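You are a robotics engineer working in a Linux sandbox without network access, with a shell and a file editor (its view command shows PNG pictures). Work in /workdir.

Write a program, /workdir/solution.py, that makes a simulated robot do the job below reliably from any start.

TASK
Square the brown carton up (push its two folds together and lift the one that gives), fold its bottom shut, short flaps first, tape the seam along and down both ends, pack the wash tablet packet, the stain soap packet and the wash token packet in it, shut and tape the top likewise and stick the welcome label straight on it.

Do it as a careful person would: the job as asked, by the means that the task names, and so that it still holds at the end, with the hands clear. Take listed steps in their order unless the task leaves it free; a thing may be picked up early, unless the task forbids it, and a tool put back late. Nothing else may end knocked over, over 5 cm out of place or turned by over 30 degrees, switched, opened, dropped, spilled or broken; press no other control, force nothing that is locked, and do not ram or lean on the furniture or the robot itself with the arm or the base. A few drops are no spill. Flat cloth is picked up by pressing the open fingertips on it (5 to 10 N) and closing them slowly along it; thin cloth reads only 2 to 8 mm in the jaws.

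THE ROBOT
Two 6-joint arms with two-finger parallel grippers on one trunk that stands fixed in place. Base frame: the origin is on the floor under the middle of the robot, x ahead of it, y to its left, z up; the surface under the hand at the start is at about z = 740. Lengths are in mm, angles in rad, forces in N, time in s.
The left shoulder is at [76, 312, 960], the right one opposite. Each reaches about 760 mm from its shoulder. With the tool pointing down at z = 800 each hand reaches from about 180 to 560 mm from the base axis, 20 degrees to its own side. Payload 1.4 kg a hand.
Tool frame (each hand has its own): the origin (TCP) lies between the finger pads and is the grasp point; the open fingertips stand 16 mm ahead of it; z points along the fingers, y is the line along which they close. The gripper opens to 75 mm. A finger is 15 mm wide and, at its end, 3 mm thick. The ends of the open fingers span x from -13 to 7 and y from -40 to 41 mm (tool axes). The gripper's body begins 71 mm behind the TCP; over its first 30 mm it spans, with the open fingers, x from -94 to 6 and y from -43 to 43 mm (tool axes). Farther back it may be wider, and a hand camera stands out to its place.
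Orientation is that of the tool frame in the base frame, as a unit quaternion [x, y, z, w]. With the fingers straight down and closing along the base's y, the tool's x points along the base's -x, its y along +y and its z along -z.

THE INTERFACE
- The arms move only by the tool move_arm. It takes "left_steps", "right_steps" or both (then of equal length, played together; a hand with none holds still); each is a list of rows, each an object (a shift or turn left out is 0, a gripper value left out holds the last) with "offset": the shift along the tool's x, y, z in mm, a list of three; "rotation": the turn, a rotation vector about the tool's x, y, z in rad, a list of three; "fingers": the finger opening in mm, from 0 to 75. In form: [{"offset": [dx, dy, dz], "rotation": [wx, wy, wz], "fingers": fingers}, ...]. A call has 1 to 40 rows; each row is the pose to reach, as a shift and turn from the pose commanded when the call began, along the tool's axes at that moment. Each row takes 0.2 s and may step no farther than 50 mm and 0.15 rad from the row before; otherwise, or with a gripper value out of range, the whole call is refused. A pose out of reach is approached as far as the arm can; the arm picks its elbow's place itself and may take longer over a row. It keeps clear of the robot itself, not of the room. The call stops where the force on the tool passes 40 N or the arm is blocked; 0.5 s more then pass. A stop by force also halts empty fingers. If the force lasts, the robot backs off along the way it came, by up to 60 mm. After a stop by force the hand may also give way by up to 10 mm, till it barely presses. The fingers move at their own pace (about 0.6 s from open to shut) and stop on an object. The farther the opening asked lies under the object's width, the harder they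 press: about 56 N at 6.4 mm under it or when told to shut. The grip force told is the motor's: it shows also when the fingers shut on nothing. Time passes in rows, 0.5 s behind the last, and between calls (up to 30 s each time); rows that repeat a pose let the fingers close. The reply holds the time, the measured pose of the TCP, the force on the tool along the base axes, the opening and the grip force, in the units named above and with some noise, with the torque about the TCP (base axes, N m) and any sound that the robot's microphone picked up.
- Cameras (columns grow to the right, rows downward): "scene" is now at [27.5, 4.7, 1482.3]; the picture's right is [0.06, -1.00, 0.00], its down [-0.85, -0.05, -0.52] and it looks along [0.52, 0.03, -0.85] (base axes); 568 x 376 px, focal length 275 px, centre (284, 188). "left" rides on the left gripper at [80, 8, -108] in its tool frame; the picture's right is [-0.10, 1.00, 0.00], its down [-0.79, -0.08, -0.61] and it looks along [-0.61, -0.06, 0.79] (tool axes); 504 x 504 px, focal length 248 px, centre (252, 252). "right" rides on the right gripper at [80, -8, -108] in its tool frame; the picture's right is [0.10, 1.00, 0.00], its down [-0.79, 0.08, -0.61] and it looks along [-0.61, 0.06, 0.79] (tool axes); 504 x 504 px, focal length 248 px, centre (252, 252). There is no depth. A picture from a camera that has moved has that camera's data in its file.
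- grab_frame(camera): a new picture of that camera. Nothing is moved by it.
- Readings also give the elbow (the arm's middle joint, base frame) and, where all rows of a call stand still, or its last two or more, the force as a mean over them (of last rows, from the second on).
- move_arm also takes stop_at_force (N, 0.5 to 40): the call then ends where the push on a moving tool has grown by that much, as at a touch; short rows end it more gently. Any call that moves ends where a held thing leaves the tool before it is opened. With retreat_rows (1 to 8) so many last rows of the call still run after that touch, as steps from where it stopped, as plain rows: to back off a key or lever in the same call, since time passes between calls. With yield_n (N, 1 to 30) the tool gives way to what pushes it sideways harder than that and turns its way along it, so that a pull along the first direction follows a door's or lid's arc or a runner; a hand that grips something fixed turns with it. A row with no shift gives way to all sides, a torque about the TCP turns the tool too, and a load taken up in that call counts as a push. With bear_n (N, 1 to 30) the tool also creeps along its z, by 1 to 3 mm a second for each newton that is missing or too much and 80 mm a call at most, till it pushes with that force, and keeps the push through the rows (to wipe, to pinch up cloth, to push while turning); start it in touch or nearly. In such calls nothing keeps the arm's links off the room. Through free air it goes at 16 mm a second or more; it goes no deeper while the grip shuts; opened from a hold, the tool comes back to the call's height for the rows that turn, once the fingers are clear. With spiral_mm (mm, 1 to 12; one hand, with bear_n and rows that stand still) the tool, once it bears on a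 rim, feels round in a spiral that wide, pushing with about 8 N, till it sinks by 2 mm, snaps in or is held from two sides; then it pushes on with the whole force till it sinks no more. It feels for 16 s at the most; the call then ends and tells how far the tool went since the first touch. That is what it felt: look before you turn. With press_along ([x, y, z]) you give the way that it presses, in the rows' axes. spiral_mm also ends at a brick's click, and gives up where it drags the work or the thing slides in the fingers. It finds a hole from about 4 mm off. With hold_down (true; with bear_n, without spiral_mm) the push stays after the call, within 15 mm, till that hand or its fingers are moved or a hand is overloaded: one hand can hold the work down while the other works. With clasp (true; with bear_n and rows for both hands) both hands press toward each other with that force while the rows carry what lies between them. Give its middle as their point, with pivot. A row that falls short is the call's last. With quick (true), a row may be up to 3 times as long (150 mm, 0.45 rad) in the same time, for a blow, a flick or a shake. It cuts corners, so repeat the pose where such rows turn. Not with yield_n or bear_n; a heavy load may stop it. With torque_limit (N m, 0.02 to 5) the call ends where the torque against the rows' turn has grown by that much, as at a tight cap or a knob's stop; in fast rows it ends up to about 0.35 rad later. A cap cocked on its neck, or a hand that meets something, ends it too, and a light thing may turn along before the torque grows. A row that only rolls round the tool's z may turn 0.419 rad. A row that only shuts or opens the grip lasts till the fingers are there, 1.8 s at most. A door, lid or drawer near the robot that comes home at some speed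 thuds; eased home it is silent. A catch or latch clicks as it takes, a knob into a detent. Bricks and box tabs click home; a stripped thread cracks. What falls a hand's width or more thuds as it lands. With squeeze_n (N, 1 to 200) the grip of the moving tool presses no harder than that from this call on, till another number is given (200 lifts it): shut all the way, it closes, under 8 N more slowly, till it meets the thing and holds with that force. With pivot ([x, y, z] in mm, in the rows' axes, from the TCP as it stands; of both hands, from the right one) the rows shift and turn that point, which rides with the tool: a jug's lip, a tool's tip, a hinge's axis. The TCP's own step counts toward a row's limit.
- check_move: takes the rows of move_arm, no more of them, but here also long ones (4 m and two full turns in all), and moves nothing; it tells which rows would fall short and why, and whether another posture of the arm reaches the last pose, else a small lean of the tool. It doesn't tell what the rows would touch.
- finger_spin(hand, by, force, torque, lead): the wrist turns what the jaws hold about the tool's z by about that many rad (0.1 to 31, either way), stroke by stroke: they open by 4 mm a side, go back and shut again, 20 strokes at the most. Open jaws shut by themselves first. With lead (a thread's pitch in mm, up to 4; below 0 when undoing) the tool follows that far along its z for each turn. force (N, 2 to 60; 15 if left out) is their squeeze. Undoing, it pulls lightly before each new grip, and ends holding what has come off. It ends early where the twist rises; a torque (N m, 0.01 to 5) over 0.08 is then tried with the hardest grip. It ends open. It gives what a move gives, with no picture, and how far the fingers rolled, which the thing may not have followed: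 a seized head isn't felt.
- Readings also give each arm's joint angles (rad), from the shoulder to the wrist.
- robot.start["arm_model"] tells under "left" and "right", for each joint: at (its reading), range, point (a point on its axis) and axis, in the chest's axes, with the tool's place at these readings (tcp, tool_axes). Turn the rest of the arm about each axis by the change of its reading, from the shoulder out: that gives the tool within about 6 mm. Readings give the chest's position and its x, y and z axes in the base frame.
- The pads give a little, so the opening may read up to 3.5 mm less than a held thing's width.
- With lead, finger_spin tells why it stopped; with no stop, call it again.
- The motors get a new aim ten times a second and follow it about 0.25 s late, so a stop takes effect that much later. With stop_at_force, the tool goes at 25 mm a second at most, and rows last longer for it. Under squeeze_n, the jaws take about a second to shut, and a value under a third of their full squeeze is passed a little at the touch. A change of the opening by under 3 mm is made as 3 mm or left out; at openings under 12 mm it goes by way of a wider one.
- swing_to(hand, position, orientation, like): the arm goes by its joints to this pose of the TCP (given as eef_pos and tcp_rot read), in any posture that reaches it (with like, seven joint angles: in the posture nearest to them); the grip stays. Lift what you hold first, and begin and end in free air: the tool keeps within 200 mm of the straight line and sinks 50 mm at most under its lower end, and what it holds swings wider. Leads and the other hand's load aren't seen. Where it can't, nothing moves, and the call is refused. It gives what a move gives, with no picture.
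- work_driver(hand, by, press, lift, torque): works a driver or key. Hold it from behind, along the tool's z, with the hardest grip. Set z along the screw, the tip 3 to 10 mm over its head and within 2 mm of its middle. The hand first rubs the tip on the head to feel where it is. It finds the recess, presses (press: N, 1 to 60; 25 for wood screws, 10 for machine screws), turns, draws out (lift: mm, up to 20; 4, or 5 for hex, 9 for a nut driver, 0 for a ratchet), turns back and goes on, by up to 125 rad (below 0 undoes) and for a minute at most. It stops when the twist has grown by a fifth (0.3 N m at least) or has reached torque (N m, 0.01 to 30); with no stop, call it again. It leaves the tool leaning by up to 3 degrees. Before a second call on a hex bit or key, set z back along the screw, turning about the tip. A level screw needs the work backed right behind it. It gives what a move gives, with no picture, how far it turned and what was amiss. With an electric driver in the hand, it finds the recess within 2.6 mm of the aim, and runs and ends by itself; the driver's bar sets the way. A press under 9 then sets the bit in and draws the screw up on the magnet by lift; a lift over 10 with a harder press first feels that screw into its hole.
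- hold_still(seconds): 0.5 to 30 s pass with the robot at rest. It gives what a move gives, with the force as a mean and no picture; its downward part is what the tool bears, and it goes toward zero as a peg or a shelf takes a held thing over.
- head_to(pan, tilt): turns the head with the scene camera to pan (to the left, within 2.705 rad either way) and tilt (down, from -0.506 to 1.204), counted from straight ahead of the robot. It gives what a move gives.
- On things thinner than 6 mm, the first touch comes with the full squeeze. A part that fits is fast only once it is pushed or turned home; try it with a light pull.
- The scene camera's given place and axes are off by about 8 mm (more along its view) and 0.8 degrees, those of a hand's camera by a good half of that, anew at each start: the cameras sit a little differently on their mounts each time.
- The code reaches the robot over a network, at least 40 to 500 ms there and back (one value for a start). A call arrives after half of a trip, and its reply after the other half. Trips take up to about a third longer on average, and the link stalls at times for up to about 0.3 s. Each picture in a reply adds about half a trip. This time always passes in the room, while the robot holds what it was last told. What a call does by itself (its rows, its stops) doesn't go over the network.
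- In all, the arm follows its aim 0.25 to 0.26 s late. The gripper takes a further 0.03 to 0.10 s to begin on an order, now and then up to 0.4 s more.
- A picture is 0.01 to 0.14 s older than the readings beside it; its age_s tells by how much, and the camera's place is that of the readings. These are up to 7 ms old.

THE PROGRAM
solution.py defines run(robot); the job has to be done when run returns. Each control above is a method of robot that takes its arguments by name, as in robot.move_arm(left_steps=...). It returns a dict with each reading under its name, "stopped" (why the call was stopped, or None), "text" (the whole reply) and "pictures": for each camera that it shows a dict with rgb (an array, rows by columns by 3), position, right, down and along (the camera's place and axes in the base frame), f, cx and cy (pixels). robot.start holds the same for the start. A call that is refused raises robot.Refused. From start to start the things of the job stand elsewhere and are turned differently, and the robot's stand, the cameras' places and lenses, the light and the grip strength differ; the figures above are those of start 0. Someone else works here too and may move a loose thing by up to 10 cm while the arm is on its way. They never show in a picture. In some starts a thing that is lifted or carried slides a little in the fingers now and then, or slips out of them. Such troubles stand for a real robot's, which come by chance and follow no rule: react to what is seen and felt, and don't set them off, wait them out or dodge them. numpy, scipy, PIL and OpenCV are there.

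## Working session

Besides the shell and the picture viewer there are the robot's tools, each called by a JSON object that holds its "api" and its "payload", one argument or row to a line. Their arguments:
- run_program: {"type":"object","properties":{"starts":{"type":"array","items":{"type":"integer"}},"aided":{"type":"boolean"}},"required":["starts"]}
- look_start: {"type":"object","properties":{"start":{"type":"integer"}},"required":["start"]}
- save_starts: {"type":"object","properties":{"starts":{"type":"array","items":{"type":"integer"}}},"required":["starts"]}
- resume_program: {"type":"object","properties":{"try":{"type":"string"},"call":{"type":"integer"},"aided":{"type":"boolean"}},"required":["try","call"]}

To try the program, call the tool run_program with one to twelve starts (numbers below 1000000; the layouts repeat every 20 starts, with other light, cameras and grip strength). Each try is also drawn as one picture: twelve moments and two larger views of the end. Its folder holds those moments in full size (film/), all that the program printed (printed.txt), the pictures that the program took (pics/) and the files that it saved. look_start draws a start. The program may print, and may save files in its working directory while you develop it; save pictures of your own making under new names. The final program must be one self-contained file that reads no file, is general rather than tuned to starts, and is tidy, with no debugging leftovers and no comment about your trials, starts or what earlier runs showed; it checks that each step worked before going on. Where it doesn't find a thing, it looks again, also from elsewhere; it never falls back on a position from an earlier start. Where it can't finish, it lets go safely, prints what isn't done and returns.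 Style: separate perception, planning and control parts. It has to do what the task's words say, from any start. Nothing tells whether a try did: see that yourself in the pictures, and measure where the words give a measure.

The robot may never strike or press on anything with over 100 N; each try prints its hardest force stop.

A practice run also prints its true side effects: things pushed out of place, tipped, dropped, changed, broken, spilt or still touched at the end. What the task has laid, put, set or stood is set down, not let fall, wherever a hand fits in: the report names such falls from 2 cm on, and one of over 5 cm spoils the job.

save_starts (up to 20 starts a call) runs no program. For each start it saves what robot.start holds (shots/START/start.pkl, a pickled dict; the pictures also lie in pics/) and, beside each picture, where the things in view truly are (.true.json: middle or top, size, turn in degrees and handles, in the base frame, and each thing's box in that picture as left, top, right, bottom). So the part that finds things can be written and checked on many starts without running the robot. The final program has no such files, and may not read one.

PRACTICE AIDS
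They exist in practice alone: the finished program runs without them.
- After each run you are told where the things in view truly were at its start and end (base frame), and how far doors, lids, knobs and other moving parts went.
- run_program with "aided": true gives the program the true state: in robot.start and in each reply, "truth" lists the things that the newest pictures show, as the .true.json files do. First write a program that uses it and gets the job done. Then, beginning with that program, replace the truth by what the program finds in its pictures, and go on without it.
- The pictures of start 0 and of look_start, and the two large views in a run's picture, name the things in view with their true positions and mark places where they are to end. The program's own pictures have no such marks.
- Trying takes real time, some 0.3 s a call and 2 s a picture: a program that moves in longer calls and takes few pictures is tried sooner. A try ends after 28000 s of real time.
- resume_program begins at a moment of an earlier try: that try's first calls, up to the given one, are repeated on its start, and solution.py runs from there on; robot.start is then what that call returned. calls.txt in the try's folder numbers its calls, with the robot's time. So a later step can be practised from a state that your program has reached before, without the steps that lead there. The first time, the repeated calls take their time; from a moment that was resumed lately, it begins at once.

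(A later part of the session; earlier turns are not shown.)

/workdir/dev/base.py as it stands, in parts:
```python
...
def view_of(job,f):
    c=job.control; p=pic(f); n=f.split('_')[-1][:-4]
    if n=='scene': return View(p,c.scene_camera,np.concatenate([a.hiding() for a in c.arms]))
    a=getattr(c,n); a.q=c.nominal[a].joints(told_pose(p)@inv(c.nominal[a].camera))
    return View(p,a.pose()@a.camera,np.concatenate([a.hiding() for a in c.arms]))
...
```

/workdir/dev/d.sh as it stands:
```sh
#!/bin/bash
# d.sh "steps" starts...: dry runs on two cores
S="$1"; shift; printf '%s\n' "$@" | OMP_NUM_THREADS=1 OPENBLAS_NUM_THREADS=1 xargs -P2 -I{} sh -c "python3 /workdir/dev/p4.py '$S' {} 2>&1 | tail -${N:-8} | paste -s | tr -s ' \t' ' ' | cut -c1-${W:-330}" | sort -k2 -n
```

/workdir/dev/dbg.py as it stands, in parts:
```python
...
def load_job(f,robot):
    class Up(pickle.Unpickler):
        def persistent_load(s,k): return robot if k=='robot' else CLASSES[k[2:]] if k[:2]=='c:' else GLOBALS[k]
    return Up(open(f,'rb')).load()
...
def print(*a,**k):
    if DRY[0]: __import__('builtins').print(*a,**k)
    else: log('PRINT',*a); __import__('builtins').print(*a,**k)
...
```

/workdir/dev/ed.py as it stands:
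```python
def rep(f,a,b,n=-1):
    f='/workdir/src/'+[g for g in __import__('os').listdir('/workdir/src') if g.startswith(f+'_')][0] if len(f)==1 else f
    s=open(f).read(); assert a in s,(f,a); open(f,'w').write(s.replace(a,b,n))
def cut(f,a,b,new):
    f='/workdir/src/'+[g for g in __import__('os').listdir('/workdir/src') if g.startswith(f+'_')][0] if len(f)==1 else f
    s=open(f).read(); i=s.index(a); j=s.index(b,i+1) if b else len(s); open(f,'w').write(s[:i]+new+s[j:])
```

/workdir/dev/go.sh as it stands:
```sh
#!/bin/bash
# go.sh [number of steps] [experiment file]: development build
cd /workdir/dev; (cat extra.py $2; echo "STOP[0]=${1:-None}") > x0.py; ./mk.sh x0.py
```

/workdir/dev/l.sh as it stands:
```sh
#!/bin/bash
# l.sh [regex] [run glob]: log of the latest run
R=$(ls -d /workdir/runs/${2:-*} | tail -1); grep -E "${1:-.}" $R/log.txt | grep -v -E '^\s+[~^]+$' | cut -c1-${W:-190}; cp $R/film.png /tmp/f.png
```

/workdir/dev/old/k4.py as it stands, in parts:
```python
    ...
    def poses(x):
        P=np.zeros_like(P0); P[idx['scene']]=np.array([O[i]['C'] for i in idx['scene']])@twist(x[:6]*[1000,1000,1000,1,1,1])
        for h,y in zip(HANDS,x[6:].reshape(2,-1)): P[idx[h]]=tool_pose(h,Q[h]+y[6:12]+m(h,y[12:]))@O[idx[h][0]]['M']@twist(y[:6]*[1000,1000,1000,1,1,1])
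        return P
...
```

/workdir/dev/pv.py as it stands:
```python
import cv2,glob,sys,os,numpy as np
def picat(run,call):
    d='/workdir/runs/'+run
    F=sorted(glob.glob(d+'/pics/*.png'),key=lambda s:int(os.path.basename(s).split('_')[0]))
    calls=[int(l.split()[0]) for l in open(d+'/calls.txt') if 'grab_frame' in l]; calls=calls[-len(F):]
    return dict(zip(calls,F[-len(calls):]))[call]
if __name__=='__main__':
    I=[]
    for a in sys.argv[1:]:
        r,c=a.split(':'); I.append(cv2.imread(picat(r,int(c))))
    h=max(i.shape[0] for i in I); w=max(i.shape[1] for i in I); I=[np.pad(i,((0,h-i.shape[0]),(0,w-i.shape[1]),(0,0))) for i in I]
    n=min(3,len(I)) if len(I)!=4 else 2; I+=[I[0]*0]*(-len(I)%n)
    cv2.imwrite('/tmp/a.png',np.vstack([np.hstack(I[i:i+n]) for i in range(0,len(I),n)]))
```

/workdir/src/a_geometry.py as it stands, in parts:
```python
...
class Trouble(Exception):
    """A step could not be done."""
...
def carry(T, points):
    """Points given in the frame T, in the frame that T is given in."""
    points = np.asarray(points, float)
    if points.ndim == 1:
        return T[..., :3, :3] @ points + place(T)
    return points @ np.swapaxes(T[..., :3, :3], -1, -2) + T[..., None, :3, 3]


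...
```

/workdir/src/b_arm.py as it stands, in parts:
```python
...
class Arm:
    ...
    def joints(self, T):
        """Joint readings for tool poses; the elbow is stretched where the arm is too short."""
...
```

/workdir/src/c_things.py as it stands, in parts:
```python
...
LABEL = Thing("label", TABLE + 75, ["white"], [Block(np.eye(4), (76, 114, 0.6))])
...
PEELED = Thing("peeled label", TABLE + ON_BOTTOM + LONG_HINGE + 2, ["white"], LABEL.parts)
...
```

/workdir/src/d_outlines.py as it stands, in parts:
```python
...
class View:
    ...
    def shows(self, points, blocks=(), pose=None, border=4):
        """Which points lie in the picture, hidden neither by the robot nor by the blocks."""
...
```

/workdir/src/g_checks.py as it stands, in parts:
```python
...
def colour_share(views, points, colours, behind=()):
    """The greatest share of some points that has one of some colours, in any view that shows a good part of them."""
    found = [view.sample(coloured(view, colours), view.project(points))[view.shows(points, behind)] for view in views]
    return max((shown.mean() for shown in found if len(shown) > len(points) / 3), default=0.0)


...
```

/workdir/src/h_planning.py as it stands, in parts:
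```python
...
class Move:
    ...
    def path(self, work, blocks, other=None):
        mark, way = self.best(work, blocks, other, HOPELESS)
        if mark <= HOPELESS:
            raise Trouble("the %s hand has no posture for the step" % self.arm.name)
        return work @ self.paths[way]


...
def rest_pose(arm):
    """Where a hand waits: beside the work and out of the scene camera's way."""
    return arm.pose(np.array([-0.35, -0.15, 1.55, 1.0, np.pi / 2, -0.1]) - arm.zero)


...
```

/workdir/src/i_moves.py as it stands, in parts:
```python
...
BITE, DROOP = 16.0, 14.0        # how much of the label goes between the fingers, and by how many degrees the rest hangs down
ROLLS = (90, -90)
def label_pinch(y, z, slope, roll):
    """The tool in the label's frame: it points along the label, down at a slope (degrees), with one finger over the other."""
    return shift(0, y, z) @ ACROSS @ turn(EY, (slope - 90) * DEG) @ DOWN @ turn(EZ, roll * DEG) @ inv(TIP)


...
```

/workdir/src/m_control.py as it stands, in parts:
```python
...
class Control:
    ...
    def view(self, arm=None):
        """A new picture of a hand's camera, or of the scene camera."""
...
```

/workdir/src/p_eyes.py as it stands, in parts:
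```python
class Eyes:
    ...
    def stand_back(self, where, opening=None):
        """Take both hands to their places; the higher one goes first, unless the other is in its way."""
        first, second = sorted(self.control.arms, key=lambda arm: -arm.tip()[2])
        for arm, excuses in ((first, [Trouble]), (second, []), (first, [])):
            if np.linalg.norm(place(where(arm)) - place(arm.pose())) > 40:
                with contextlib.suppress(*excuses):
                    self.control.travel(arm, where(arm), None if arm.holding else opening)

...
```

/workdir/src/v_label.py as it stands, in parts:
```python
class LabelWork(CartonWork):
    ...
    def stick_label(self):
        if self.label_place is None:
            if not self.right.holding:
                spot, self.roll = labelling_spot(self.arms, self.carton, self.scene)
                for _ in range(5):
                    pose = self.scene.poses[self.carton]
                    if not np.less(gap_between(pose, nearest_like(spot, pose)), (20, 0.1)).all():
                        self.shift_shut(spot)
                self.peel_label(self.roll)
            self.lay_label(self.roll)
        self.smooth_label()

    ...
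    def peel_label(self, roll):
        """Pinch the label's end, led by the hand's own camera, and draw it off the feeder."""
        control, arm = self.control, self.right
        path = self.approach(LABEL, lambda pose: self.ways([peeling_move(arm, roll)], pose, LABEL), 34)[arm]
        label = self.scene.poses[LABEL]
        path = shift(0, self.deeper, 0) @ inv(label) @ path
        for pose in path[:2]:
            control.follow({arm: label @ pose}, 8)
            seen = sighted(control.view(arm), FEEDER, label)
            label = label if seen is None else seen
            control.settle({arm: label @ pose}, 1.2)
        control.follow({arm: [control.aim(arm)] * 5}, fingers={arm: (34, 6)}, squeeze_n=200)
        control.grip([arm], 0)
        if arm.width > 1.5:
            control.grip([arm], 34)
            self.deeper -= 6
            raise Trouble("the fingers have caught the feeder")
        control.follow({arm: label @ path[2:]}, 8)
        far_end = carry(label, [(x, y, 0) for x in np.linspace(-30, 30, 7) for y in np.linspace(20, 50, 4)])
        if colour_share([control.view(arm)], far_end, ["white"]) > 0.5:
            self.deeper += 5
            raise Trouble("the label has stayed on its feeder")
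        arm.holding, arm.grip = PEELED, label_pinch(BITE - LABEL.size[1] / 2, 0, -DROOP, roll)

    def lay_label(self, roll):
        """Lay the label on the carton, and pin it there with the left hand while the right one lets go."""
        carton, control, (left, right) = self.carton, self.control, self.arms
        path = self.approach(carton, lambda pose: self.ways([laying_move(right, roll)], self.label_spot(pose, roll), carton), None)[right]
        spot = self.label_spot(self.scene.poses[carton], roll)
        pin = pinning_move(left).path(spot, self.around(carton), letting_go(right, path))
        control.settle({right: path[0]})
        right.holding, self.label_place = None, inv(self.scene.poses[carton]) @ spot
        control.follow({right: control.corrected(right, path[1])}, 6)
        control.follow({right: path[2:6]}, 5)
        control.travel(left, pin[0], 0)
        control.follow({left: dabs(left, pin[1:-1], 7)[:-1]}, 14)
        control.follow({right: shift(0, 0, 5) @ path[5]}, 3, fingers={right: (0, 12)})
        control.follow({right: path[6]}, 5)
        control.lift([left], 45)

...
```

```bash
cd /workdir/dev; cat > ov.sh <<'E'
#!/bin/bash
# ov.sh run starts...: short overview
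R=$1; shift
for s in "$@"; do echo "--- $s"; W=110 ./l.sh "RAISE|HALT .*reach|HALT .*block|FAIL|GRIP|LOST|STEP shift_shut|STEP slide|STEP lift_fold|STEP drag|STEP true_up|==== STEP (turn|stick|tape)" ${R}_start$s | sed 's/STEP //; s/GRIP \[[^]]*\]/G/; s/==== /=/; s/ #[0-9]*//' | paste -s | tr -s ' \t' ' ' | cut -c1-${C:-900}; done
E
chmod +x ov.sh; ./ov.sh 106 25 26 27 28 29 30; W=150 ./l.sh "." 106_start25 | sed -n '/STEP peel_label/,/STEP smooth/p' | grep -v "box" | head -60
```

```text
--- 25
slide_flat lift_fold slide_flat lift_fold slide_flat lift_fold true_up =tape the bottom G 1.7 tilt 92.2 true 90 =turn the carton over shift_shut shift_shut =tape the top G 2.0 tilt 92.3 true 90 =stick the label on shift_shut shift_shut shift_shut RAISE the label has stayed on its feeder peel_label:2733 < stick_label:2705 < step:3046 < attempt:2804 < run:3 RAISE the label is not on the carton find_label:2759 < smooth_label:2766 < stick_label:2707 < step:3046 < atte RAISE the label is not on the carton find_label:2759 < smooth_label:2766 < stick_label:2707 < step:3046 < atte RAISE the label is not on the carton find_label:2759 < smooth_label:2766 < stick_label:2707 < step:3046 < atte
--- 26
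slide_flat lift_fold true_up =tape the bottom G 1.2 tilt 91.5 true 89 =turn the carton over shift_shut shift_shut =tape the top shift_shut G -1.4 tilt 88.8 true 89 =stick the label on shift_shut 
--- 27
SEE wash token packet 0.00 LOST slide_flat lift_fold true_up =tape the bottom G 6.9 tilt 97.2 true 95 =turn the carton over shift_shut =tape the top G 0.9 tilt 91.1 true 90 =stick the label on shift_shut 
--- 28
slide_flat lift_fold true_up =tape the bottom G -0.1 tilt 90.1 true 90 =turn the carton over shift_shut =tape the top G 0.4 tilt 90.9 true 93 =stick the label on shift_shut shift_shut 
--- 29
slide_flat lift_fold slide_flat lift_fold true_up =tape the bottom G 4.9 tilt 94.6 true 93 =turn the carton over shift_shut =tape the top G 1.4 tilt 91.7 true 90 =stick the label on shift_shut shift_shut 
--- 30
drag_packet wash token packet slide_flat lift_fold slide_flat lift_fold true_up =tape the bottom G 1.3 tilt 91.3 true 89 =turn the carton over shift_shut =tape the top shift_shut G 0.6 tilt 91.2 true 90 =stick the label on shift_shut 
STEP peel_label 
   #905 t1414 r [ 371 -284  847] lag [ 2 -1  4] F [0 1 1] w 34.7 m0.32
SEE #907 label 1.98 [ 437 -284  -90] err [-2.9  1.4 -0.2]
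   #908 t1416 r [ 369 -284  846] lag [ 2 -1  2] F [1 0 0] w 34.7 m0.31
   #910 t1417 r [ 371 -286  839] lag [-1 -1  0] F [0 1 2] w 34.7 m0.30
   #911 t1418 r [ 370 -285  839] lag [-1 -1 -1] F [-1  0 -2] w 34.7 m0.31
   #912 t1418 r [ 370 -285  841] lag [-1 -1 -1] F [ 0  0 -1] w 34.7 m0.31
   #913 t1420 r [ 396 -284  805] lag [-4  1 -1] F [ 0 -1  1] w 34.7 m0.35
   #915 t1421 r [ 405 -285  807] lag [0 1 0] F [0 0 0] w 34.7 m0.39
   #916 t1422 r [ 400 -285  804] lag [ 0  0 -1] F [2 0 1] w 34.7 m0.37
   #917 t1423 r [ 398 -284  804] lag [-1  0 -3] F [ 0  1 -1] w 34.7 m0.37
   #918 t1425 r [ 411 -282  826] lag [11  1 19] F [-1  0  2] w 5.8 m0.36
   HALT stopped in row 1 (right hand): the held thing left the tool; the commanded pose is now the measured one gap 90
   #919 t1427 r [ 411 -283  820] lag [12  0 13] F [-1  0  1] w 5.8 m0.38
   #920 t1428 r [ 414 -283  823] lag [14  0 16] F [-5 -2  8] w 0.3 m0.39
   #921 t1432 r [ 379 -282  935] lag [ -1   2 -10] F [ 0  0 -1] w 0.3 m0.54
RAISE the label has stayed on its feeder peel_label:2733 < stick_label:2705 < step:3046 < attempt:2804 < run:3051 < <module>:74 < _run_code:88 < _run_
PRINT Trouble (stick the label on): the label has stayed on its feeder.
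STEP recover
   #923 t1437 r [ 291 -299 1006] lag [ 1  2 -5] F [0 1 0] w 0.3 m0.18
   #924 t1439 l [ 312  298 1012] lag [ 2 -2 -2] F [ 1 -1 -1] w 0.0 m0.23
SEE #927 carton 1.80 [ 410   98 -150] [88 88 91 82 92] err [2.7 4.  0.2] z792 W87 BT=90 FB=90 FT=90 LT=92 RT=91
STEP peel_label 
   #929 t1446 r [ 363 -285  837] lag [-4 -1 -7] F [1 0 2] w 34.3 m0.31
SEE #931 label 1.60 [ 458 -298  -92] err [106.6 -11.8  17.7]
   #932 t1448 r [ 379 -295  836] lag [-8  0 -8] F [0 1 1] w 34.3 m0.37
SEE #934 label 1.53 [ 459 -301  -90] err [98.4 -7.8 29.8]
   #935 t1450 r [ 387 -302  836] lag [-7 -1 -8] F [-2  1  0] w 34.3 m0.40
   #937 t1451 r [ 381 -285  841] lag [-4 -1 -8] F [ 0 -1  1] w 34.3 m0.35
   #938 t1451 r [ 376 -283  840] lag [-4  0 -8] F [ 1 -1  0] w 34.3 m0.33
   #939 t1452 r [ 376 -284  840] lag [-4  0 -7] F [ 1  0 -1] w 34.3 m0.33
   #940 t1454 r [ 397 -286  799] lag [-8 -1 -7] F [-2  0  2] w 34.3 m0.38
   #942 t1455 r [ 408 -285  805] lag [-7 -2 -8] F [-1  0  0] w 34.3 m0.40
   #943 t1456 r [ 406 -282  805] lag [-5 -2 -7] F [ 0 -1  1] w 34.3 m0.39
   #944 t1457 r [ 405 -283  804] lag [-5 -1 -8] F [-1  0  1] w 34.3 m0.39
   #945 t1458 r [ 409 -283  808] lag [-1 -1 -5] F [-1  0  0] w 6.8 m0.39
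   #946 t1459 r [ 410 -282  810] lag [-1  0 -2] F [0 0 1] w 0.0 m0.39
   #947 t1463 r [ 383 -282  935] lag [ -2   1 -10] F [ 0 -1 -1] w 0.0 m0.53
CK peel_label 949
STEP lay_label 
   #950 t1467 r [413  63 934] lag [ -4  -2 -13] F [-2 -2  0] w 0.0 m0.30
SEE #952 carton 1.84 [ 409   95 -150] [87 86 91 83 92] err [ 2.2  0.6 -0.1] z792 W87 BT=90 FT=90 LT=92 RT=91
   #953 t1470 r [418  63 942] lag [ -4   0 -19] F [2 2 0] w 0.0 m0.32
   #954 t1470 r [420  62 952] lag [ -2   1 -14] F [3 2 0] w 0.0 m0.32
   #955 t1471 r [419  61 950] lag [  0   0 -10] F [ 0 -1  0] w 0.0 m0.32
   #956 t1473 r [419  61 921] lag [ 2  0 -8] F [1 0 1] w 0.0 m0.33
   #957 t1477 r [386  44 843] lag [-1 -1 -7] F [0 1 1] w 0.0 m0.29
   #958 t1480 l [455  84 894] lag [-1  1  3] F [-4  2 -1] w 0.0 m0.34
   #959 t1486 l [414  66 842] lag [ 6 -5 16] F [1 0 6] w 0.0 m0.48
   #960 t1488 r [389  46 849] lag [ 1  2 -6] F [ 0  0 -1] w 11.9 m0.29
   #961 t1490 r [357  30 855] lag [-2  2 -9] F [2 1 1] w 12.2 m0.27
   #962 t1492 l [413  66 882] lag [ 0  0 -5] F [ 0  1 -1] w 0.0 m0.42
STEP smooth_label
```

View /workdir/runs/106_start25/film.png

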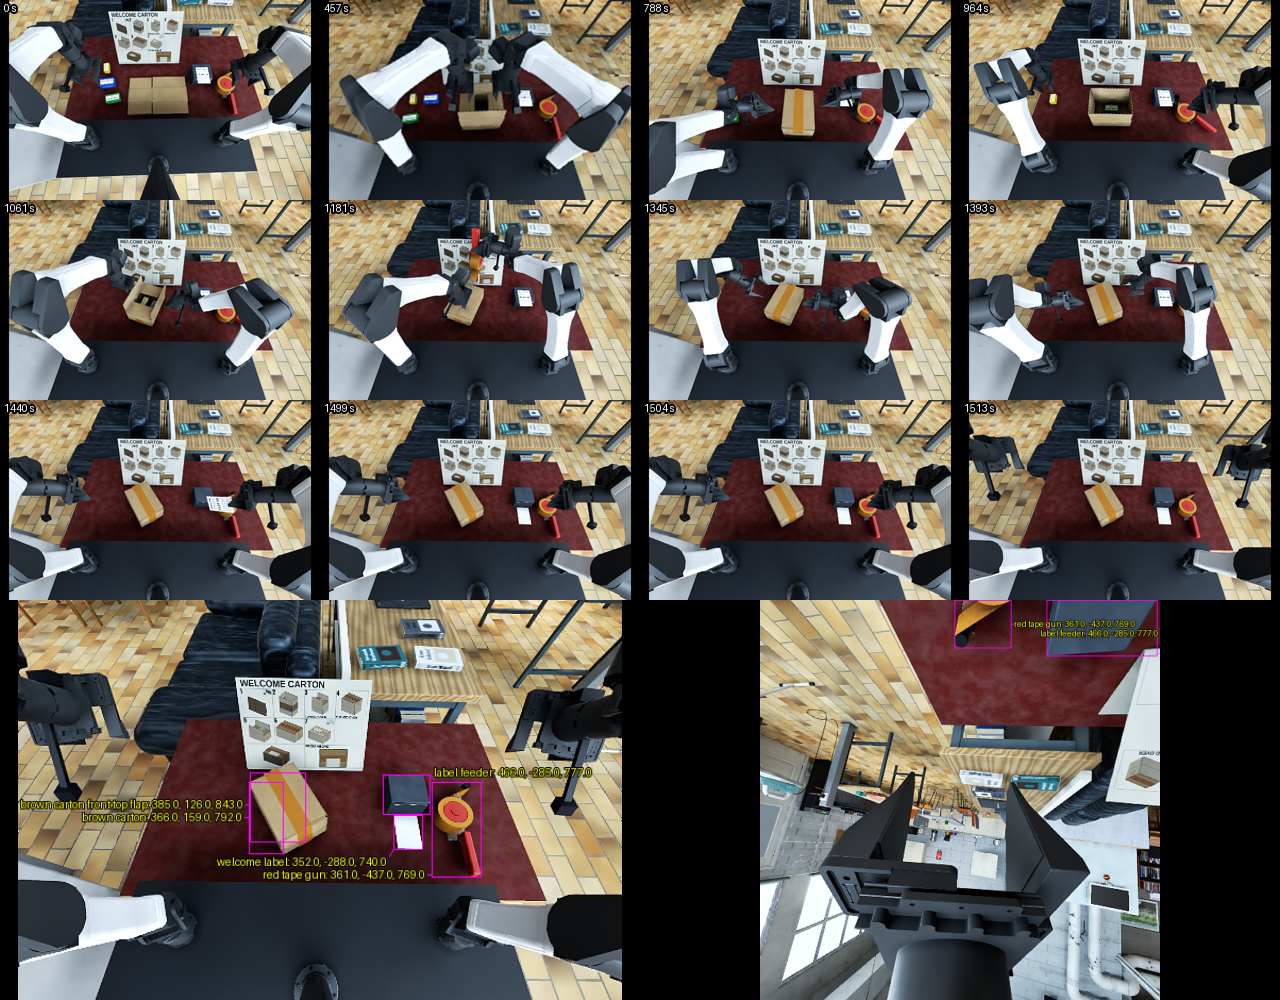

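```bash
cd /workdir/dev; python3 pv.py 106_start25:914 106_start25:922
```

```text
(no output)
```

View /tmp/a.png

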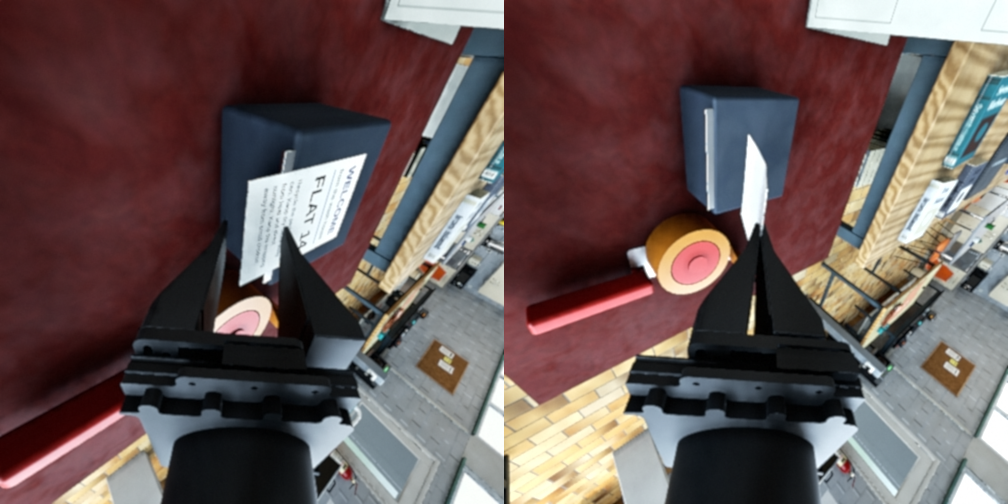

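```bash
cd /workdir/dev; python3 - <<'E'
from ed import *
cut('v','''        far_end = carry''','''    def lay_label''','''        arm.holding, arm.grip = PEELED, label_pinch(BITE - LABEL.size[1] / 2, 0, -DROOP, roll)
        if self.label_on_feeder():
            arm.holding, self.deeper = None, self.deeper + 5
            raise Trouble("the label has stayed on its feeder")

    def label_on_feeder(self):
        self.eyes.stand_back(rest_pose)
        points = carry(self.scene.poses[LABEL], [(x, y, 0) for x in np.linspace(-30, 30, 7) for y in np.linspace(-20, 50, 8)])
        return colour_share([self.control.view()], points, ["white"]) > 0.5

''')
rep('v','''        if self.label_place is None:
            if not''','''        if self.label_place is None or self.label_on_feeder():
            if not''')
E
cat > t_lo.py <<'E'
from base import *
from pv import picat
for run in sorted(glob.glob('/workdir/runs/10[56]_start*')):
    r=os.path.basename(run); J=load_job(glob.glob(run+'/ck_1-find*')[0],None)[0]; P=sorted(glob.glob(run+'/pics/*scene.png'),key=lambda s:int(os.path.basename(s).split('_')[0]))
    pts=carry(J.scene.poses[LABEL], [(x, y, 0) for x in np.linspace(-30, 30, 7) for y in np.linspace(-20, 50, 8)])
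    for a in J.arms: a.q=a.joints(rest_pose(a))
    J.right.holding=PEELED; out=[]
    for roll in ROLLS:
        J.right.grip=label_pinch(BITE - LABEL.size[1] / 2, 0, -DROOP, roll); out.append(view_of(J,P[1]).shows(pts,()).mean())
    print(r,out,['%.2f'%colour_share([view_of(J,f)],pts,['white']) for f in (P[1],P[2],P[-1])])
E
python3 t_lo.py; ./go.sh; N=4 W=400 ./d.sh 20 19 13
```

```text
105_start23 [np.float64(1.0), np.float64(1.0)] ['0.97', '0.97', '0.00']
105_start24 [np.float64(1.0), np.float64(1.0)] ['1.00', '1.00', '0.00']
105_start39 [np.float64(1.0), np.float64(1.0)] ['0.97', '0.97', '0.00']
105_start42 [np.float64(1.0), np.float64(1.0)] ['1.00', '1.00', '0.00']
106_start25 [np.float64(1.0), np.float64(1.0)] ['1.00', '1.00', '0.00']
106_start26 [np.float64(1.0), np.float64(1.0)] ['1.00', '1.00', '0.00']
106_start27 [np.float64(1.0), np.float64(1.0)] ['1.00', '1.00', '0.00']
106_start28 [np.float64(1.0), np.float64(1.0)] ['1.00', '1.00', '0.00']
106_start29 [np.float64(1.0), np.float64(1.0)] ['1.00', '1.00', '0.00']
106_start30 [np.float64(1.0), np.float64(1.0)] ['1.00', '1.00', '0.00']
 == 13 [480 380 169] [387 292 45] [360 400 168] gun [ 467 -532 -10] [ 445 -550 35] calls 448
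== 19 make room 23s [495 314 84] [323 448 150] [420 400 176] gun [ 335 -413 14] [ 345 -425 44] calls 440
```

{"api": "run_program", "payload": {
  "starts": [31,32,33,34,35,36,37,45],
  "aided": true
}}

```text
start 31: the program ran to its end; ended at 1458 s after 904 calls; force stops 0; side effects: none; picture: runs/107_start31/film.png
truly, at the start (base frame, mm): brown carton middle [404.0, 8.0, 742.0], turned -83.0 degrees; wash tablet packet middle [559.0, 221.0, 758.0], turned -11.0 degrees; brown carton inside top [360.0, 2.0, 818.0], turned -83.0 degrees; stain soap packet middle [412.0, 208.0, 755.0], turned 120.0 degrees; wash token packet middle [583.0, 114.0, 755.0], turned -42.0 degrees; welcome label middle [376.0, -319.0, 815.0], turned -84.0 degrees; brown carton left wall middle [400.0, 42.0, 748.0], turned to 2.0 degrees (shut 90.0, open 0.0); brown carton back bottom flap middle [335.0, -152.0, 751.0], turned to 0.0 degrees (shut 90.0, open 0.0); brown carton left bottom flap middle [316.0, 32.0, 748.0], turned to 0.0 degrees (shut 90.0, open 0.0); brown carton front bottom flap middle [316.0, -4.0, 742.0], turned to 0.0 degrees (shut 90.0, open 0.0); brown carton left top flap middle [484.0, 53.0, 748.0], turned to 0.0 degrees (shut 90.0, open 0.0); brown carton back wall middle [423.0, -141.0, 751.0], turned to 178.0 degrees (shut 90.0, open 0.0); brown carton front top flap middle [492.0, 19.0, 742.0], turned to 0.0 degrees (shut 90.0, open 0.0); brown carton back top flap middle [512.0, -130.0, 751.0], turned to 0.0 degrees (shut 90.0, open 0.0); label feeder middle [402.0, -316.0, 777.0], turned -84.0 degrees; leaflet middle [757.0, 56.0, 873.0], turned -96.0 degrees
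truly, at the end (base frame, mm): brown carton middle [459.0, 36.0, 792.0], turned 15.0 degrees; welcome label middle [379.0, -319.0, 815.0], turned -84.0 degrees; label feeder middle [402.0, -316.0, 777.0], turned -83.0 degrees; red tape gun middle [497.0, -515.0, 769.0], turned 2.0 degrees
truly, parts that move: brown carton left wall turns from 90 (shut) to 0 (open) degrees: 2 at the start, 2 to 135 on the way, 87.4 at the end; brown carton back bottom flap turns from 90 (shut) to 0 (open) degrees: 0 at the start, -2.1 to 90.4 on the way, 90 at the end; brown carton left bottom flap turns from 90 (shut) to 0 (open) degrees: 0 at the start, -0.6 to 168.1 on the way, 89.8 at the end; brown carton front bottom flap turns from 90 (shut) to 0 (open) degrees: 0 at the start, 0 to 90.4 on the way, 90 at the end; brown carton left top flap turns from 90 (shut) to 0 (open) degrees: 0 at the start, 0 to 165 on the way, 91.4 at the end; brown carton back wall turns from 90 (shut) to 0 (open) degrees: 178 at the start, 45 to 178 on the way, 92.6 at the end; brown carton front top flap turns from 90 (shut) to 0 (open) degrees: 0 at the start, -2.7 to 90.4 on the way, 90.3 at the end; brown carton back top flap turns from 90 (shut) to 0 (open) degrees: 0 at the start, -2.5 to 90.3 on the way, 90.1 at the end
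Trouble (stick the label on): the fingers have caught the feeder.
Trouble (stick the label on): the fingers have caught the feeder.
Trouble (stick the label on): the label has stayed on its feeder.
Trouble (stick the label on): the fingers have caught the feeder.
Not done: stick the label on

start 32: the program ran to its end; ended at 1509 s after 974 calls; force stops 0; side effects: none; picture: runs/107_start32/film.png
truly, at the start (base frame, mm): wash tablet packet middle [461.0, 400.0, 758.0], turned -92.0 degrees; brown carton inside top [381.0, 189.0, 818.0], turned -101.0 degrees; stain soap packet middle [345.0, 424.0, 755.0], turned 143.0 degrees; wash token packet middle [207.0, 299.0, 755.0], turned 116.0 degrees; welcome label middle [547.0, -224.0, 815.0], turned -82.0 degrees; brown carton back bottom flap middle [308.0, 50.0, 751.0], turned to 0.0 degrees (shut 90.0, open 0.0); brown carton left bottom flap middle [348.0, 231.0, 748.0], turned to 0.0 degrees (shut 90.0, open 0.0); brown carton back wall middle [395.0, 33.0, 751.0], turned to 178.0 degrees (shut 90.0, open 0.0); brown carton front bottom flap middle [338.0, 197.0, 742.0], turned to 0.0 degrees (shut 90.0, open 0.0); brown carton left wall middle [432.0, 214.0, 748.0], turned to 2.0 degrees (shut 90.0, open 0.0); brown carton back top flap middle [482.0, 15.0, 751.0], turned to 0.0 degrees (shut 90.0, open 0.0); brown carton left top flap middle [515.0, 197.0, 748.0], turned to 0.0 degrees (shut 90.0, open 0.0); brown carton front top flap middle [512.0, 162.0, 742.0], turned to 0.0 degrees (shut 90.0, open 0.0); leaflet middle [676.0, 176.0, 873.0], turned -105.0 degrees; label feeder middle [573.0, -220.0, 777.0], turned -82.0 degrees
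truly, at the end (base frame, mm): brown carton middle [407.0, 87.0, 792.0], turned -166.0 degrees; welcome label middle [388.0, 129.0, 845.0], turned -77.0 degrees; brown carton back top flap middle [373.0, 197.0, 843.0], turned to 90.4 degrees (shut 90.0, open 0.0); red tape gun middle [425.0, -398.0, 769.0], turned 7.0 degrees; brown carton back wall middle [363.0, 234.0, 792.0], turned to 92.6 degrees (shut 90.0, open 0.0); brown carton left top flap middle [457.0, 177.0, 837.0], turned to 93.0 degrees (shut 90.0, open 0.0); brown carton right top flap middle [313.0, 144.0, 836.0], turned to 95.0 degrees (shut 90.0, open 0.0); brown carton front top flap middle [398.0, 124.0, 843.0], turned to 90.3 degrees (shut 90.0, open 0.0); brown carton left wall middle [494.0, 187.0, 792.0], turned to 87.4 degrees (shut 90.0, open 0.0); brown carton right wall middle [276.0, 134.0, 792.0], turned to 87.4 degrees (shut 90.0, open 0.0); label feeder middle [573.0, -220.0, 777.0], turned -82.0 degrees
truly, parts that move: brown carton back bottom flap turns from 90 (shut) to 0 (open) degrees: 0 at the start, -3.5 to 90.4 on the way, 90 at the end; brown carton left bottom flap turns from 90 (shut) to 0 (open) degrees: 0 at the start, -0.1 to 165.7 on the way, 89.7 at the end; brown carton back wall turns from 90 (shut) to 0 (open) degrees: 178 at the start, 54.7 to 178 on the way, 92.6 at the end; brown carton front bottom flap turns from 90 (shut) to 0 (open) degrees: 0 at the start, -1.5 to 90.4 on the way, 90 at the end; brown carton left wall turns from 90 (shut) to 0 (open) degrees: 2 at the start, 2 to 125.3 on the way, 87.4 at the end; brown carton back top flap turns from 90 (shut) to 0 (open) degrees: 0 at the start, -2.4 to 90.5 on the way, 90.4 at the end; brown carton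 left top flap turns from 90 (shut) to 0 (open) degrees: 0 at the start, -0.6 to 166.2 on the way, 93 at the end; brown carton front top flap turns from 90 (shut) to 0 (open) degrees: 0 at the start, -2.3 to 90.4 on the way, 90.3 at the end
Trouble (square the carton up): a move ended early: right hand out of reach, approached as far as the arm can: row 2 (row 2: the arm would meet the robot's body; short by 5.0 mm and 0.017 rad).
Trouble (fold the top shut): a long flap has not stayed bent.
Done.

start 33: the program ran to its end; ended at 1424 s after 812 calls; force stops 0; side effects: none; picture: runs/107_start33/film.png
truly, at the start (base frame, mm): wash tablet packet middle [501.0, 210.0, 758.0], turned 169.0 degrees; brown carton inside top [412.0, 18.0, 818.0], turned -124.0 degrees; stain soap packet middle [384.0, 290.0, 755.0], turned 44.0 degrees; wash token packet middle [620.0, 72.0, 755.0], turned -12.0 degrees; welcome label middle [617.0, -336.0, 815.0], turned -84.0 degrees; brown carton back bottom flap middle [291.0, -82.0, 751.0], turned to 0.0 degrees (shut 90.0, open 0.0); brown carton back wall middle [365.0, -131.0, 751.0], turned to 178.0 degrees (shut 90.0, open 0.0); brown carton left bottom flap middle [398.0, 69.0, 748.0], turned to 0.0 degrees (shut 90.0, open 0.0); brown carton front bottom flap middle [375.0, 42.0, 742.0], turned to 0.0 degrees (shut 90.0, open 0.0); brown carton back top flap middle [438.0, -181.0, 751.0], turned to 0.0 degrees (shut 90.0, open 0.0); brown carton left wall middle [469.0, 21.0, 748.0], turned to 2.0 degrees (shut 90.0, open 0.0); brown carton front top flap middle [522.0, -58.0, 742.0], turned to 0.0 degrees (shut 90.0, open 0.0); brown carton left top flap middle [539.0, -26.0, 748.0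], turned to 0.0 degrees (shut 90.0, open 0.0); label feeder middle [643.0, -333.0, 777.0], turned -84.0 degrees
truly, at the end (base frame, mm): welcome label middle [377.0, 109.0, 845.0], turned -76.0 degrees; red tape gun middle [459.0, -538.0, 769.0], turned -9.0 degrees; brown carton back top flap middle [376.0, 112.0, 843.0], turned to 90.3 degrees (shut 90.0, open 0.0); brown carton back wall middle [367.0, 149.0, 792.0], turned to 92.6 degrees (shut 90.0, open 0.0)
truly, parts that move: brown carton back bottom flap turns from 90 (shut) to 0 (open) degrees: 0 at the start, -4.8 to 90.3 on the way, 90 at the end; brown carton back wall turns from 90 (shut) to 0 (open) degrees: 178 at the start, 47.5 to 178 on the way, 92.6 at the end; brown carton left bottom flap turns from 90 (shut) to 0 (open) degrees: 0 at the start, -0.7 to 166.5 on the way, 89.7 at the end; brown carton front bottom flap turns from 90 (shut) to 0 (open) degrees: 0 at the start, -0.5 to 90.1 on the way, 90 at the end; brown carton back top flap turns from 90 (shut) to 0 (open) degrees: 0 at the start, -2.1 to 90.4 on the way, 90.3 at the end; brown carton left wall turns from 90 (shut) to 0 (open) degrees: 2 at the start, 2 to 132.5 on the way, 87.4 at the end; brown carton front top flap turns from 90 (shut) to 0 (open) degrees: 0 at the start, -1.9 to 90.3 on the way, 90.1 at the end; brown carton left top flap turns from 90 (shut) to 0 (open) degrees: 0 at the start, 0 to 168 on the way, 91.3 at the end
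Done.

start 34: the program ran to its end; ended at 1628 s after 976 calls; force stops 0; side effects: none; picture: runs/107_start34/film.png
truly, at the start (base frame, mm): brown carton middle [347.0, -61.0, 742.0], turned -85.0 degrees; wash tablet packet middle [373.0, 198.0, 758.0], turned 111.0 degrees; brown carton inside top [303.0, -65.0, 818.0], turned -85.0 degrees; stain soap packet middle [559.0, 298.0, 755.0], turned -155.0 degrees; wash token packet middle [264.0, 206.0, 755.0], turned 177.0 degrees; welcome label middle [557.0, -359.0, 815.0], turned -92.0 degrees; brown carton back bottom flap middle [273.0, -219.0, 751.0], turned to 0.0 degrees (shut 90.0, open 0.0); brown carton back wall middle [361.0, -210.0, 751.0], turned to 178.0 degrees (shut 90.0, open 0.0); brown carton front bottom flap middle [259.0, -69.0, 742.0], turned to 0.0 degrees (shut 90.0, open 0.0); brown carton left bottom flap middle [259.0, -34.0, 748.0], turned to 0.0 degrees (shut 90.0, open 0.0); brown carton left wall middle [344.0, -26.0, 748.0], turned to 2.0 degrees (shut 90.0, open 0.0); brown carton back top flap middle [450.0, -202.0, 751.0], turned to 0.0 degrees (shut 90.0, open 0.0); brown carton front top flap middle [436.0, -53.0, 742.0], turned to 0.0 degrees (shut 90.0, open 0.0); brown carton left top flap middle [428.0, -18.0, 748.0], turned to 0.0 degrees (shut 90.0, open 0.0); label feeder middle [583.0, -360.0, 777.0], turned -92.0 degrees; leaflet middle [708.0, -3.0, 873.0], turned -86.0 degrees
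truly, at the end (base frame, mm): brown carton middle [382.0, 165.0, 792.0], turned 16.0 degrees; welcome label middle [393.0, 124.0, 845.0], turned -73.0 degrees; red tape gun middle [453.0, -573.0, 769.0], turned 6.0 degrees; brown carton front top flap middle [392.0, 128.0, 843.0], turned to 90.3 degrees (shut 90.0, open 0.0); label feeder middle [583.0, -360.0, 777.0], turned -92.0 degrees; brown carton left top flap middle [334.0, 73.0, 837.0], turned to 92.6 degrees (shut 90.0, open 0.0)
truly, parts that move: brown carton back bottom flap turns from 90 (shut) to 0 (open) degrees: 0 at the start, -2.4 to 90.4 on the way, 90 at the end; brown carton back wall turns from 90 (shut) to 0 (open) degrees: 178 at the start, 51.9 to 178 on the way, 92.6 at the end; brown carton front bottom flap turns from 90 (shut) to 0 (open) degrees: 0 at the start, -1.5 to 90.4 on the way, 90 at the end; brown carton left bottom flap turns from 90 (shut) to 0 (open) degrees: 0 at the start, -0.4 to 166.4 on the way, 89.8 at the end; brown carton left wall turns from 90 (shut) to 0 (open) degrees: 2 at the start, 2 to 128.1 on the way, 87.4 at the end; brown carton back top flap turns from 90 (shut) to 0 (open) degrees: 0 at the start, -2.3 to 90.4 on the way, 90.1 at the end; brown carton front top flap turns from 90 (shut) to 0 (open) degrees: 0 at the start, -2.3 to 90.4 on the way, 90.3 at the end; brown carton left top flap turns from 90 (shut) to 0 (open) degrees: 0 at the start, -0.5 to 170.7 on the way, 92.6 at the end
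Trouble (tape the top): the tape does not cover the seam.
Done.

start 35: the program ran to its end; ended at 1579 s after 873 calls; force stops 0; side effects: none; picture: runs/107_start35/film.png
truly, at the start (base frame, mm): brown carton middle [445.0, -30.0, 742.0], turned -90.0 degrees; wash tablet packet middle [623.0, 130.0, 758.0], turned -13.0 degrees; brown carton inside top [400.0, -30.0, 818.0], turned -90.0 degrees; stain soap packet middle [616.0, 258.0, 755.0], turned 124.0 degrees; wash token packet middle [633.0, 38.0, 755.0], turned -83.0 degrees; welcome label middle [540.0, -385.0, 815.0], turned -90.0 degrees; brown carton left bottom flap middle [360.0, 5.0, 748.0], turned to 0.0 degrees (shut 90.0, open 0.0); brown carton back bottom flap middle [356.0, -180.0, 751.0], turned to 0.0 degrees (shut 90.0, open 0.0); brown carton front bottom flap middle [356.0, -30.0, 742.0], turned to 0.0 degrees (shut 90.0, open 0.0); brown carton left wall middle [445.0, 5.0, 748.0], turned to 2.0 degrees (shut 90.0, open 0.0); brown carton back wall middle [445.0, -180.0, 751.0], turned to 178.0 degrees (shut 90.0, open 0.0); brown carton left top flap middle [530.0, 5.0, 748.0], turned to 0.0 degrees (shut 90.0, open 0.0); brown carton front top flap middle [534.0, -30.0, 742.0], turned to 0.0 degrees (shut 90.0, open 0.0); brown carton back top flap middle [534.0, -180.0, 751.0], turned to 0.0 degrees (shut 90.0, open 0.0); label feeder middle [566.0, -385.0, 777.0], turned -90.0 degrees
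truly, at the end (base frame, mm): brown carton middle [391.0, 160.0, 792.0], turned 19.0 degrees; welcome label middle [408.0, 119.0, 845.0], turned -71.0 degrees; red tape gun middle [450.0, -540.0, 769.0], turned -2.0 degrees; label feeder middle [566.0, -385.0, 777.0], turned -90.0 degrees; brown carton front top flap middle [403.0, 123.0, 843.0], turned to 90.4 degrees (shut 90.0, open 0.0); brown carton right top flap middle [489.0, 110.0, 838.0], turned to 91.7 degrees (shut 90.0, open 0.0)
truly, parts that move: brown carton left bottom flap turns from 90 (shut) to 0 (open) degrees: 0 at the start, -0.6 to 168.5 on the way, 89.9 at the end; brown carton back bottom flap turns from 90 (shut) to 0 (open) degrees: 0 at the start, -4.8 to 90.4 on the way, 90 at the end; brown carton front bottom flap turns from 90 (shut) to 0 (open) degrees: 0 at the start, 0 to 90.4 on the way, 90 at the end; brown carton left wall turns from 90 (shut) to 0 (open) degrees: 2 at the start, 2 to 135 on the way, 87.4 at the end; brown carton back wall turns from 90 (shut) to 0 (open) degrees: 178 at the start, 45 to 178 on the way, 92.6 at the end; brown carton left top flap turns from 90 (shut) to 0 (open) degrees: 0 at the start, 0 to 165.7 on the way, 94.1 at the end; brown carton front top flap turns from 90 (shut) to 0 (open) degrees: 0 at the start, -2.5 to 90.4 on the way, 90.4 at the end; brown carton back top flap turns from 90 (shut) to 0 (open) degrees: 0 at the start, -2.9 to 90.4 on the way, 90.1 at the end
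Trouble (pack the wash token packet): the left hand has no posture for the step.
Done.

start 36: the program ran to its end; ended at 1542 s after 919 calls; force stops 0; side effects: none; picture: runs/107_start36/film.png
truly, at the start (base frame, mm): brown carton middle [388.0, 18.0, 742.0], turned -75.0 degrees; wash tablet packet middle [428.0, 343.0, 758.0], turned -33.0 degrees; brown carton inside top [345.0, 6.0, 818.0], turned -75.0 degrees; stain soap packet middle [345.0, 197.0, 755.0], turned 173.0 degrees; wash token packet middle [576.0, 198.0, 755.0], turned -89.0 degrees; welcome label middle [452.0, -306.0, 815.0], turned -97.0 degrees; brown carton front bottom flap middle [302.0, -5.0, 742.0], turned to 0.0 degrees (shut 90.0, open 0.0); brown carton left bottom flap middle [297.0, 29.0, 748.0], turned to 0.0 degrees (shut 90.0, open 0.0); brown carton back bottom flap middle [341.0, -150.0, 751.0], turned to 0.0 degrees (shut 90.0, open 0.0); brown carton left wall middle [379.0, 52.0, 748.0], turned to 2.0 degrees (shut 90.0, open 0.0); brown carton left top flap middle [461.0, 74.0, 748.0], turned to 0.0 degrees (shut 90.0, open 0.0); brown carton back wall middle [427.0, -127.0, 751.0], turned to 178.0 degrees (shut 90.0, open 0.0); brown carton front top flap middle [474.0, 41.0, 742.0], turned to 0.0 degrees (shut 90.0, open 0.0); brown carton back top flap middle [513.0, -104.0, 751.0], turned to 0.0 degrees (shut 90.0, open 0.0); label feeder middle [478.0, -309.0, 777.0], turned -97.0 degrees
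truly, at the end (base frame, mm): brown carton middle [456.0, 38.0, 792.0], turned 15.0 degrees; welcome label middle [458.0, -308.0, 815.0], turned -97.0 degrees; label feeder middle [478.0, -309.0, 777.0], turned -97.0 degrees; red tape gun middle [444.0, -515.0, 769.0], turned -24.0 degrees
truly, parts that move: brown carton front bottom flap turns from 90 (shut) to 0 (open) degrees: 0 at the start, 0 to 90.4 on the way, 90 at the end; brown carton left bottom flap turns from 90 (shut) to 0 (open) degrees: 0 at the start, -0.2 to 161.8 on the way, 89.8 at the end; brown carton back bottom flap turns from 90 (shut) to 0 (open) degrees: 0 at the start, -1.4 to 90.4 on the way, 90 at the end; brown carton left wall turns from 90 (shut) to 0 (open) degrees: 2 at the start, 2 to 135 on the way, 87.4 at the end; brown carton left top flap turns from 90 (shut) to 0 (open) degrees: 0 at the start, 0 to 165 on the way, 95.1 at the end; brown carton back wall turns from 90 (shut) to 0 (open) degrees: 178 at the start, 45 to 178 on the way, 92.6 at the end; brown carton front top flap turns from 90 (shut) to 0 (open) degrees: 0 at the start, -2.7 to 90.5 on the way, 90.4 at the end; brown carton back top flap turns from 90 (shut) to 0 (open) degrees: 0 at the start, -2.9 to 90.4 on the way, 90.2 at the end
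Trouble (pack the stain soap packet): the stain soap packet was missed.
Trouble (stick the label on): the fingers have caught the feeder.
Trouble (stick the label on): the fingers have caught the feeder.
Trouble (stick the label on): the label has stayed on its feeder.
Trouble (stick the label on): the label has stayed on its feeder.
Not done: stick the label on

start 37: the program ran to its end; ended at 540 s after 345 calls; force stops 0; side effects: none; picture: runs/107_start37/film.png
truly, at the start (base frame, mm): brown carton middle [419.0, 190.0, 742.0], turned -68.0 degrees; wash tablet packet middle [661.0, 489.0, 758.0], turned -91.0 degrees; brown carton inside top [378.0, 173.0, 818.0], turned -68.0 degrees; stain soap packet middle [718.0, 378.0, 755.0], turned 92.0 degrees; wash token packet middle [619.0, 268.0, 755.0], turned 148.0 degrees; welcome label middle [607.0, -177.0, 815.0], turned -66.0 degrees; brown carton back bottom flap middle [394.0, 18.0, 751.0], turned to 0.0 degrees (shut 90.0, open 0.0); brown carton left wall middle [406.0, 223.0, 748.0], turned to 2.0 degrees (shut 90.0, open 0.0); brown carton left bottom flap middle [327.0, 190.0, 748.0], turned to 0.0 degrees (shut 90.0, open 0.0); brown carton front bottom flap middle [337.0, 156.0, 742.0], turned to 0.0 degrees (shut 90.0, open 0.0); brown carton left top flap middle [484.0, 255.0, 748.0], turned to 0.0 degrees (shut 90.0, open 0.0); brown carton back wall middle [476.0, 51.0, 751.0], turned to 178.0 degrees (shut 90.0, open 0.0); brown carton front top flap middle [501.0, 224.0, 742.0], turned to 0.0 degrees (shut 90.0, open 0.0); brown carton back top flap middle [558.0, 85.0, 751.0], turned to 0.0 degrees (shut 90.0, open 0.0); label feeder middle [631.0,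 -167.0, 777.0], turned -66.0 degrees
truly, at the end (base frame, mm): brown carton middle [241.0, 166.0, 859.0], turned -66.0 degrees; wash tablet packet middle [545.0, 492.0, 758.0], turned -91.0 degrees; brown carton inside top [308.0, 197.0, 908.0], turned -66.0 degrees; stain soap packet middle [446.0, 492.0, 755.0], turned 105.0 degrees; welcome label middle [607.0, -177.0, 815.0], turned -66.0 degrees; brown carton left bottom flap middle [265.0, 286.0, 946.0], turned to -1.5 degrees (shut 90.0, open 0.0); brown carton back bottom flap middle [386.0, 200.0, 958.0], turned to -1.1 degrees (shut 90.0, open 0.0); brown carton left wall middle [271.0, 285.0, 861.0], turned to 78.1 degrees (shut 90.0, open 0.0); brown carton back wall middle [391.0, 199.0, 869.0], turned to 101.9 degrees (shut 90.0, open 0.0); brown carton front bottom flap middle [234.0, 166.0, 948.0], turned to -1.5 degrees (shut 90.0, open 0.0); brown carton right bottom flap middle [355.0, 80.0, 952.0], turned to -0.1 degrees (shut 90.0, open 0.0); brown carton left top flap middle [277.0, 285.0, 777.0], turned to 1.0 degrees (shut 90.0, open 0.0); brown carton back top flap middle [397.0, 200.0, 780.0], turned to 0.1 degrees (shut 90.0, open 0.0); brown carton right wall middle [361.0, 81.0, 867.0], turned to 78.1 degrees (shut 90.0, open 0.0); red tape gun middle [595.0, -377.0, 769.0], turned -19.0 degrees
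truly, parts that move: brown carton back bottom flap turns from 90 (shut) to 0 (open) degrees: 0 at the start, -2.1 to 0.6 on the way, -1.1 at the end; brown carton left wall turns from 90 (shut) to 0 (open) degrees: 2 at the start, 2 to 135 on the way, 78.1 at the end; brown carton left bottom flap turns from 90 (shut) to 0 (open) degrees: 0 at the start, -1.5 to 0 on the way, -1.5 at the end; brown carton front bottom flap turns from 90 (shut) to 0 (open) degrees: 0 at the start, -1.6 to 0.8 on the way, -1.5 at the end; brown carton left top flap turns from 90 (shut) to 0 (open) degrees: 0 at the start, 0 to 1.4 on the way, 1 at the end; brown carton back wall turns from 90 (shut) to 0 (open) degrees: 178 at the start, 45 to 178 on the way, 101.9 at the end; brown carton front top flap turns from 90 (shut) to 0 (open) degrees: 0 at the start, 0 to 1.4 on the way, 0.6 at the end; brown carton back top flap turns from 90 (shut) to 0 (open) degrees: 0 at the start, 0 to 0.1 on the way, 0.1 at the end
Trouble (stand the carton up): the carton did not stand up.
Trouble (stand the carton up): the left hand has no posture for the step.
Trouble (stand the carton up): the left hand has no posture for the step.
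Trouble (stand the carton up): the left hand has no posture for the step.
Not done: stand the carton up

start 45: the program ran to its end; ended at 1507 s after 940 calls; force stops 0; side effects: none; picture: runs/107_start45/film.png
truly, at the start (base frame, mm): brown carton middle [345.0, 70.0, 742.0], turned -90.0 degrees; wash tablet packet middle [429.0, 314.0, 758.0], turned -83.0 degrees; brown carton inside top [300.0, 70.0, 818.0], turned -90.0 degrees; stain soap packet middle [321.0, 269.0, 755.0], turned 101.0 degrees; wash token packet middle [545.0, 335.0, 755.0], turned 8.0 degrees; welcome label middle [440.0, -285.0, 815.0], turned -90.0 degrees; brown carton back bottom flap middle [256.0, -80.0, 751.0], turned to 0.0 degrees (shut 90.0, open 0.0); brown carton back wall middle [345.0, -80.0, 751.0], turned to 178.0 degrees (shut 90.0, open 0.0); brown carton front bottom flap middle [256.0, 70.0, 742.0], turned to 0.0 degrees (shut 90.0, open 0.0); brown carton left bottom flap middle [260.0, 105.0, 748.0], turned to 0.0 degrees (shut 90.0, open 0.0); brown carton left wall middle [345.0, 105.0, 748.0], turned to 2.0 degrees (shut 90.0, open 0.0); brown carton back top flap middle [434.0, -80.0, 751.0], turned to 0.0 degrees (shut 90.0, open 0.0); brown carton front top flap middle [434.0, 70.0, 742.0], turned to 0.0 degrees (shut 90.0, open 0.0); brown carton left top flap middle [430.0, 105.0, 748.0], turned to 0.0 degrees (shut 90.0, open 0.0); label feeder middle [466.0, -285.0, 777.0], turned -90.0 degrees; leaflet middle [684.0, 50.0, 873.0], turned -90.0 degrees
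truly, at the end (base frame, mm): brown carton middle [411.0, 42.0, 792.0], turned 13.0 degrees; welcome label middle [445.0, -283.0, 815.0], turned -89.0 degrees; red tape gun middle [350.0, -437.0, 769.0], turned -2.0 degrees; label feeder middle [466.0, -285.0, 777.0], turned -90.0 degrees
truly, parts that move: brown carton back bottom flap turns from 90 (shut) to 0 (open) degrees: 0 at the start, -4.3 to 90.4 on the way, 90 at the end; brown carton back wall turns from 90 (shut) to 0 (open) degrees: 178 at the start, 45 to 178 on the way, 92.6 at the end; brown carton front bottom flap turns from 90 (shut) to 0 (open) degrees: 0 at the start, 0 to 90.4 on the way, 89.9 at the end; brown carton left bottom flap turns from 90 (shut) to 0 (open) degrees: 0 at the start, 0 to 164.6 on the way, 89.9 at the end; brown carton left wall turns from 90 (shut) to 0 (open) degrees: 2 at the start, 2 to 135 on the way, 87.4 at the end; brown carton back top flap turns from 90 (shut) to 0 (open) degrees: 0 at the start, -2.4 to 90.4 on the way, 90.1 at the end; brown carton front top flap turns from 90 (shut) to 0 (open) degrees: 0 at the start, -2.5 to 90.4 on the way, 90.3 at the end; brown carton left top flap turns from 90 (shut) to 0 (open) degrees: 0 at the start, -0.8 to 163.6 on the way, 93.2 at the end
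Trouble (stick the label on): the fingers have caught the feeder.
Trouble (stick the label on): the fingers have caught the feeder.
Trouble (stick the label on): the fingers have caught the feeder.
Trouble (stick the label on): the label has stayed on its feeder.
Not done: stick the label on
```

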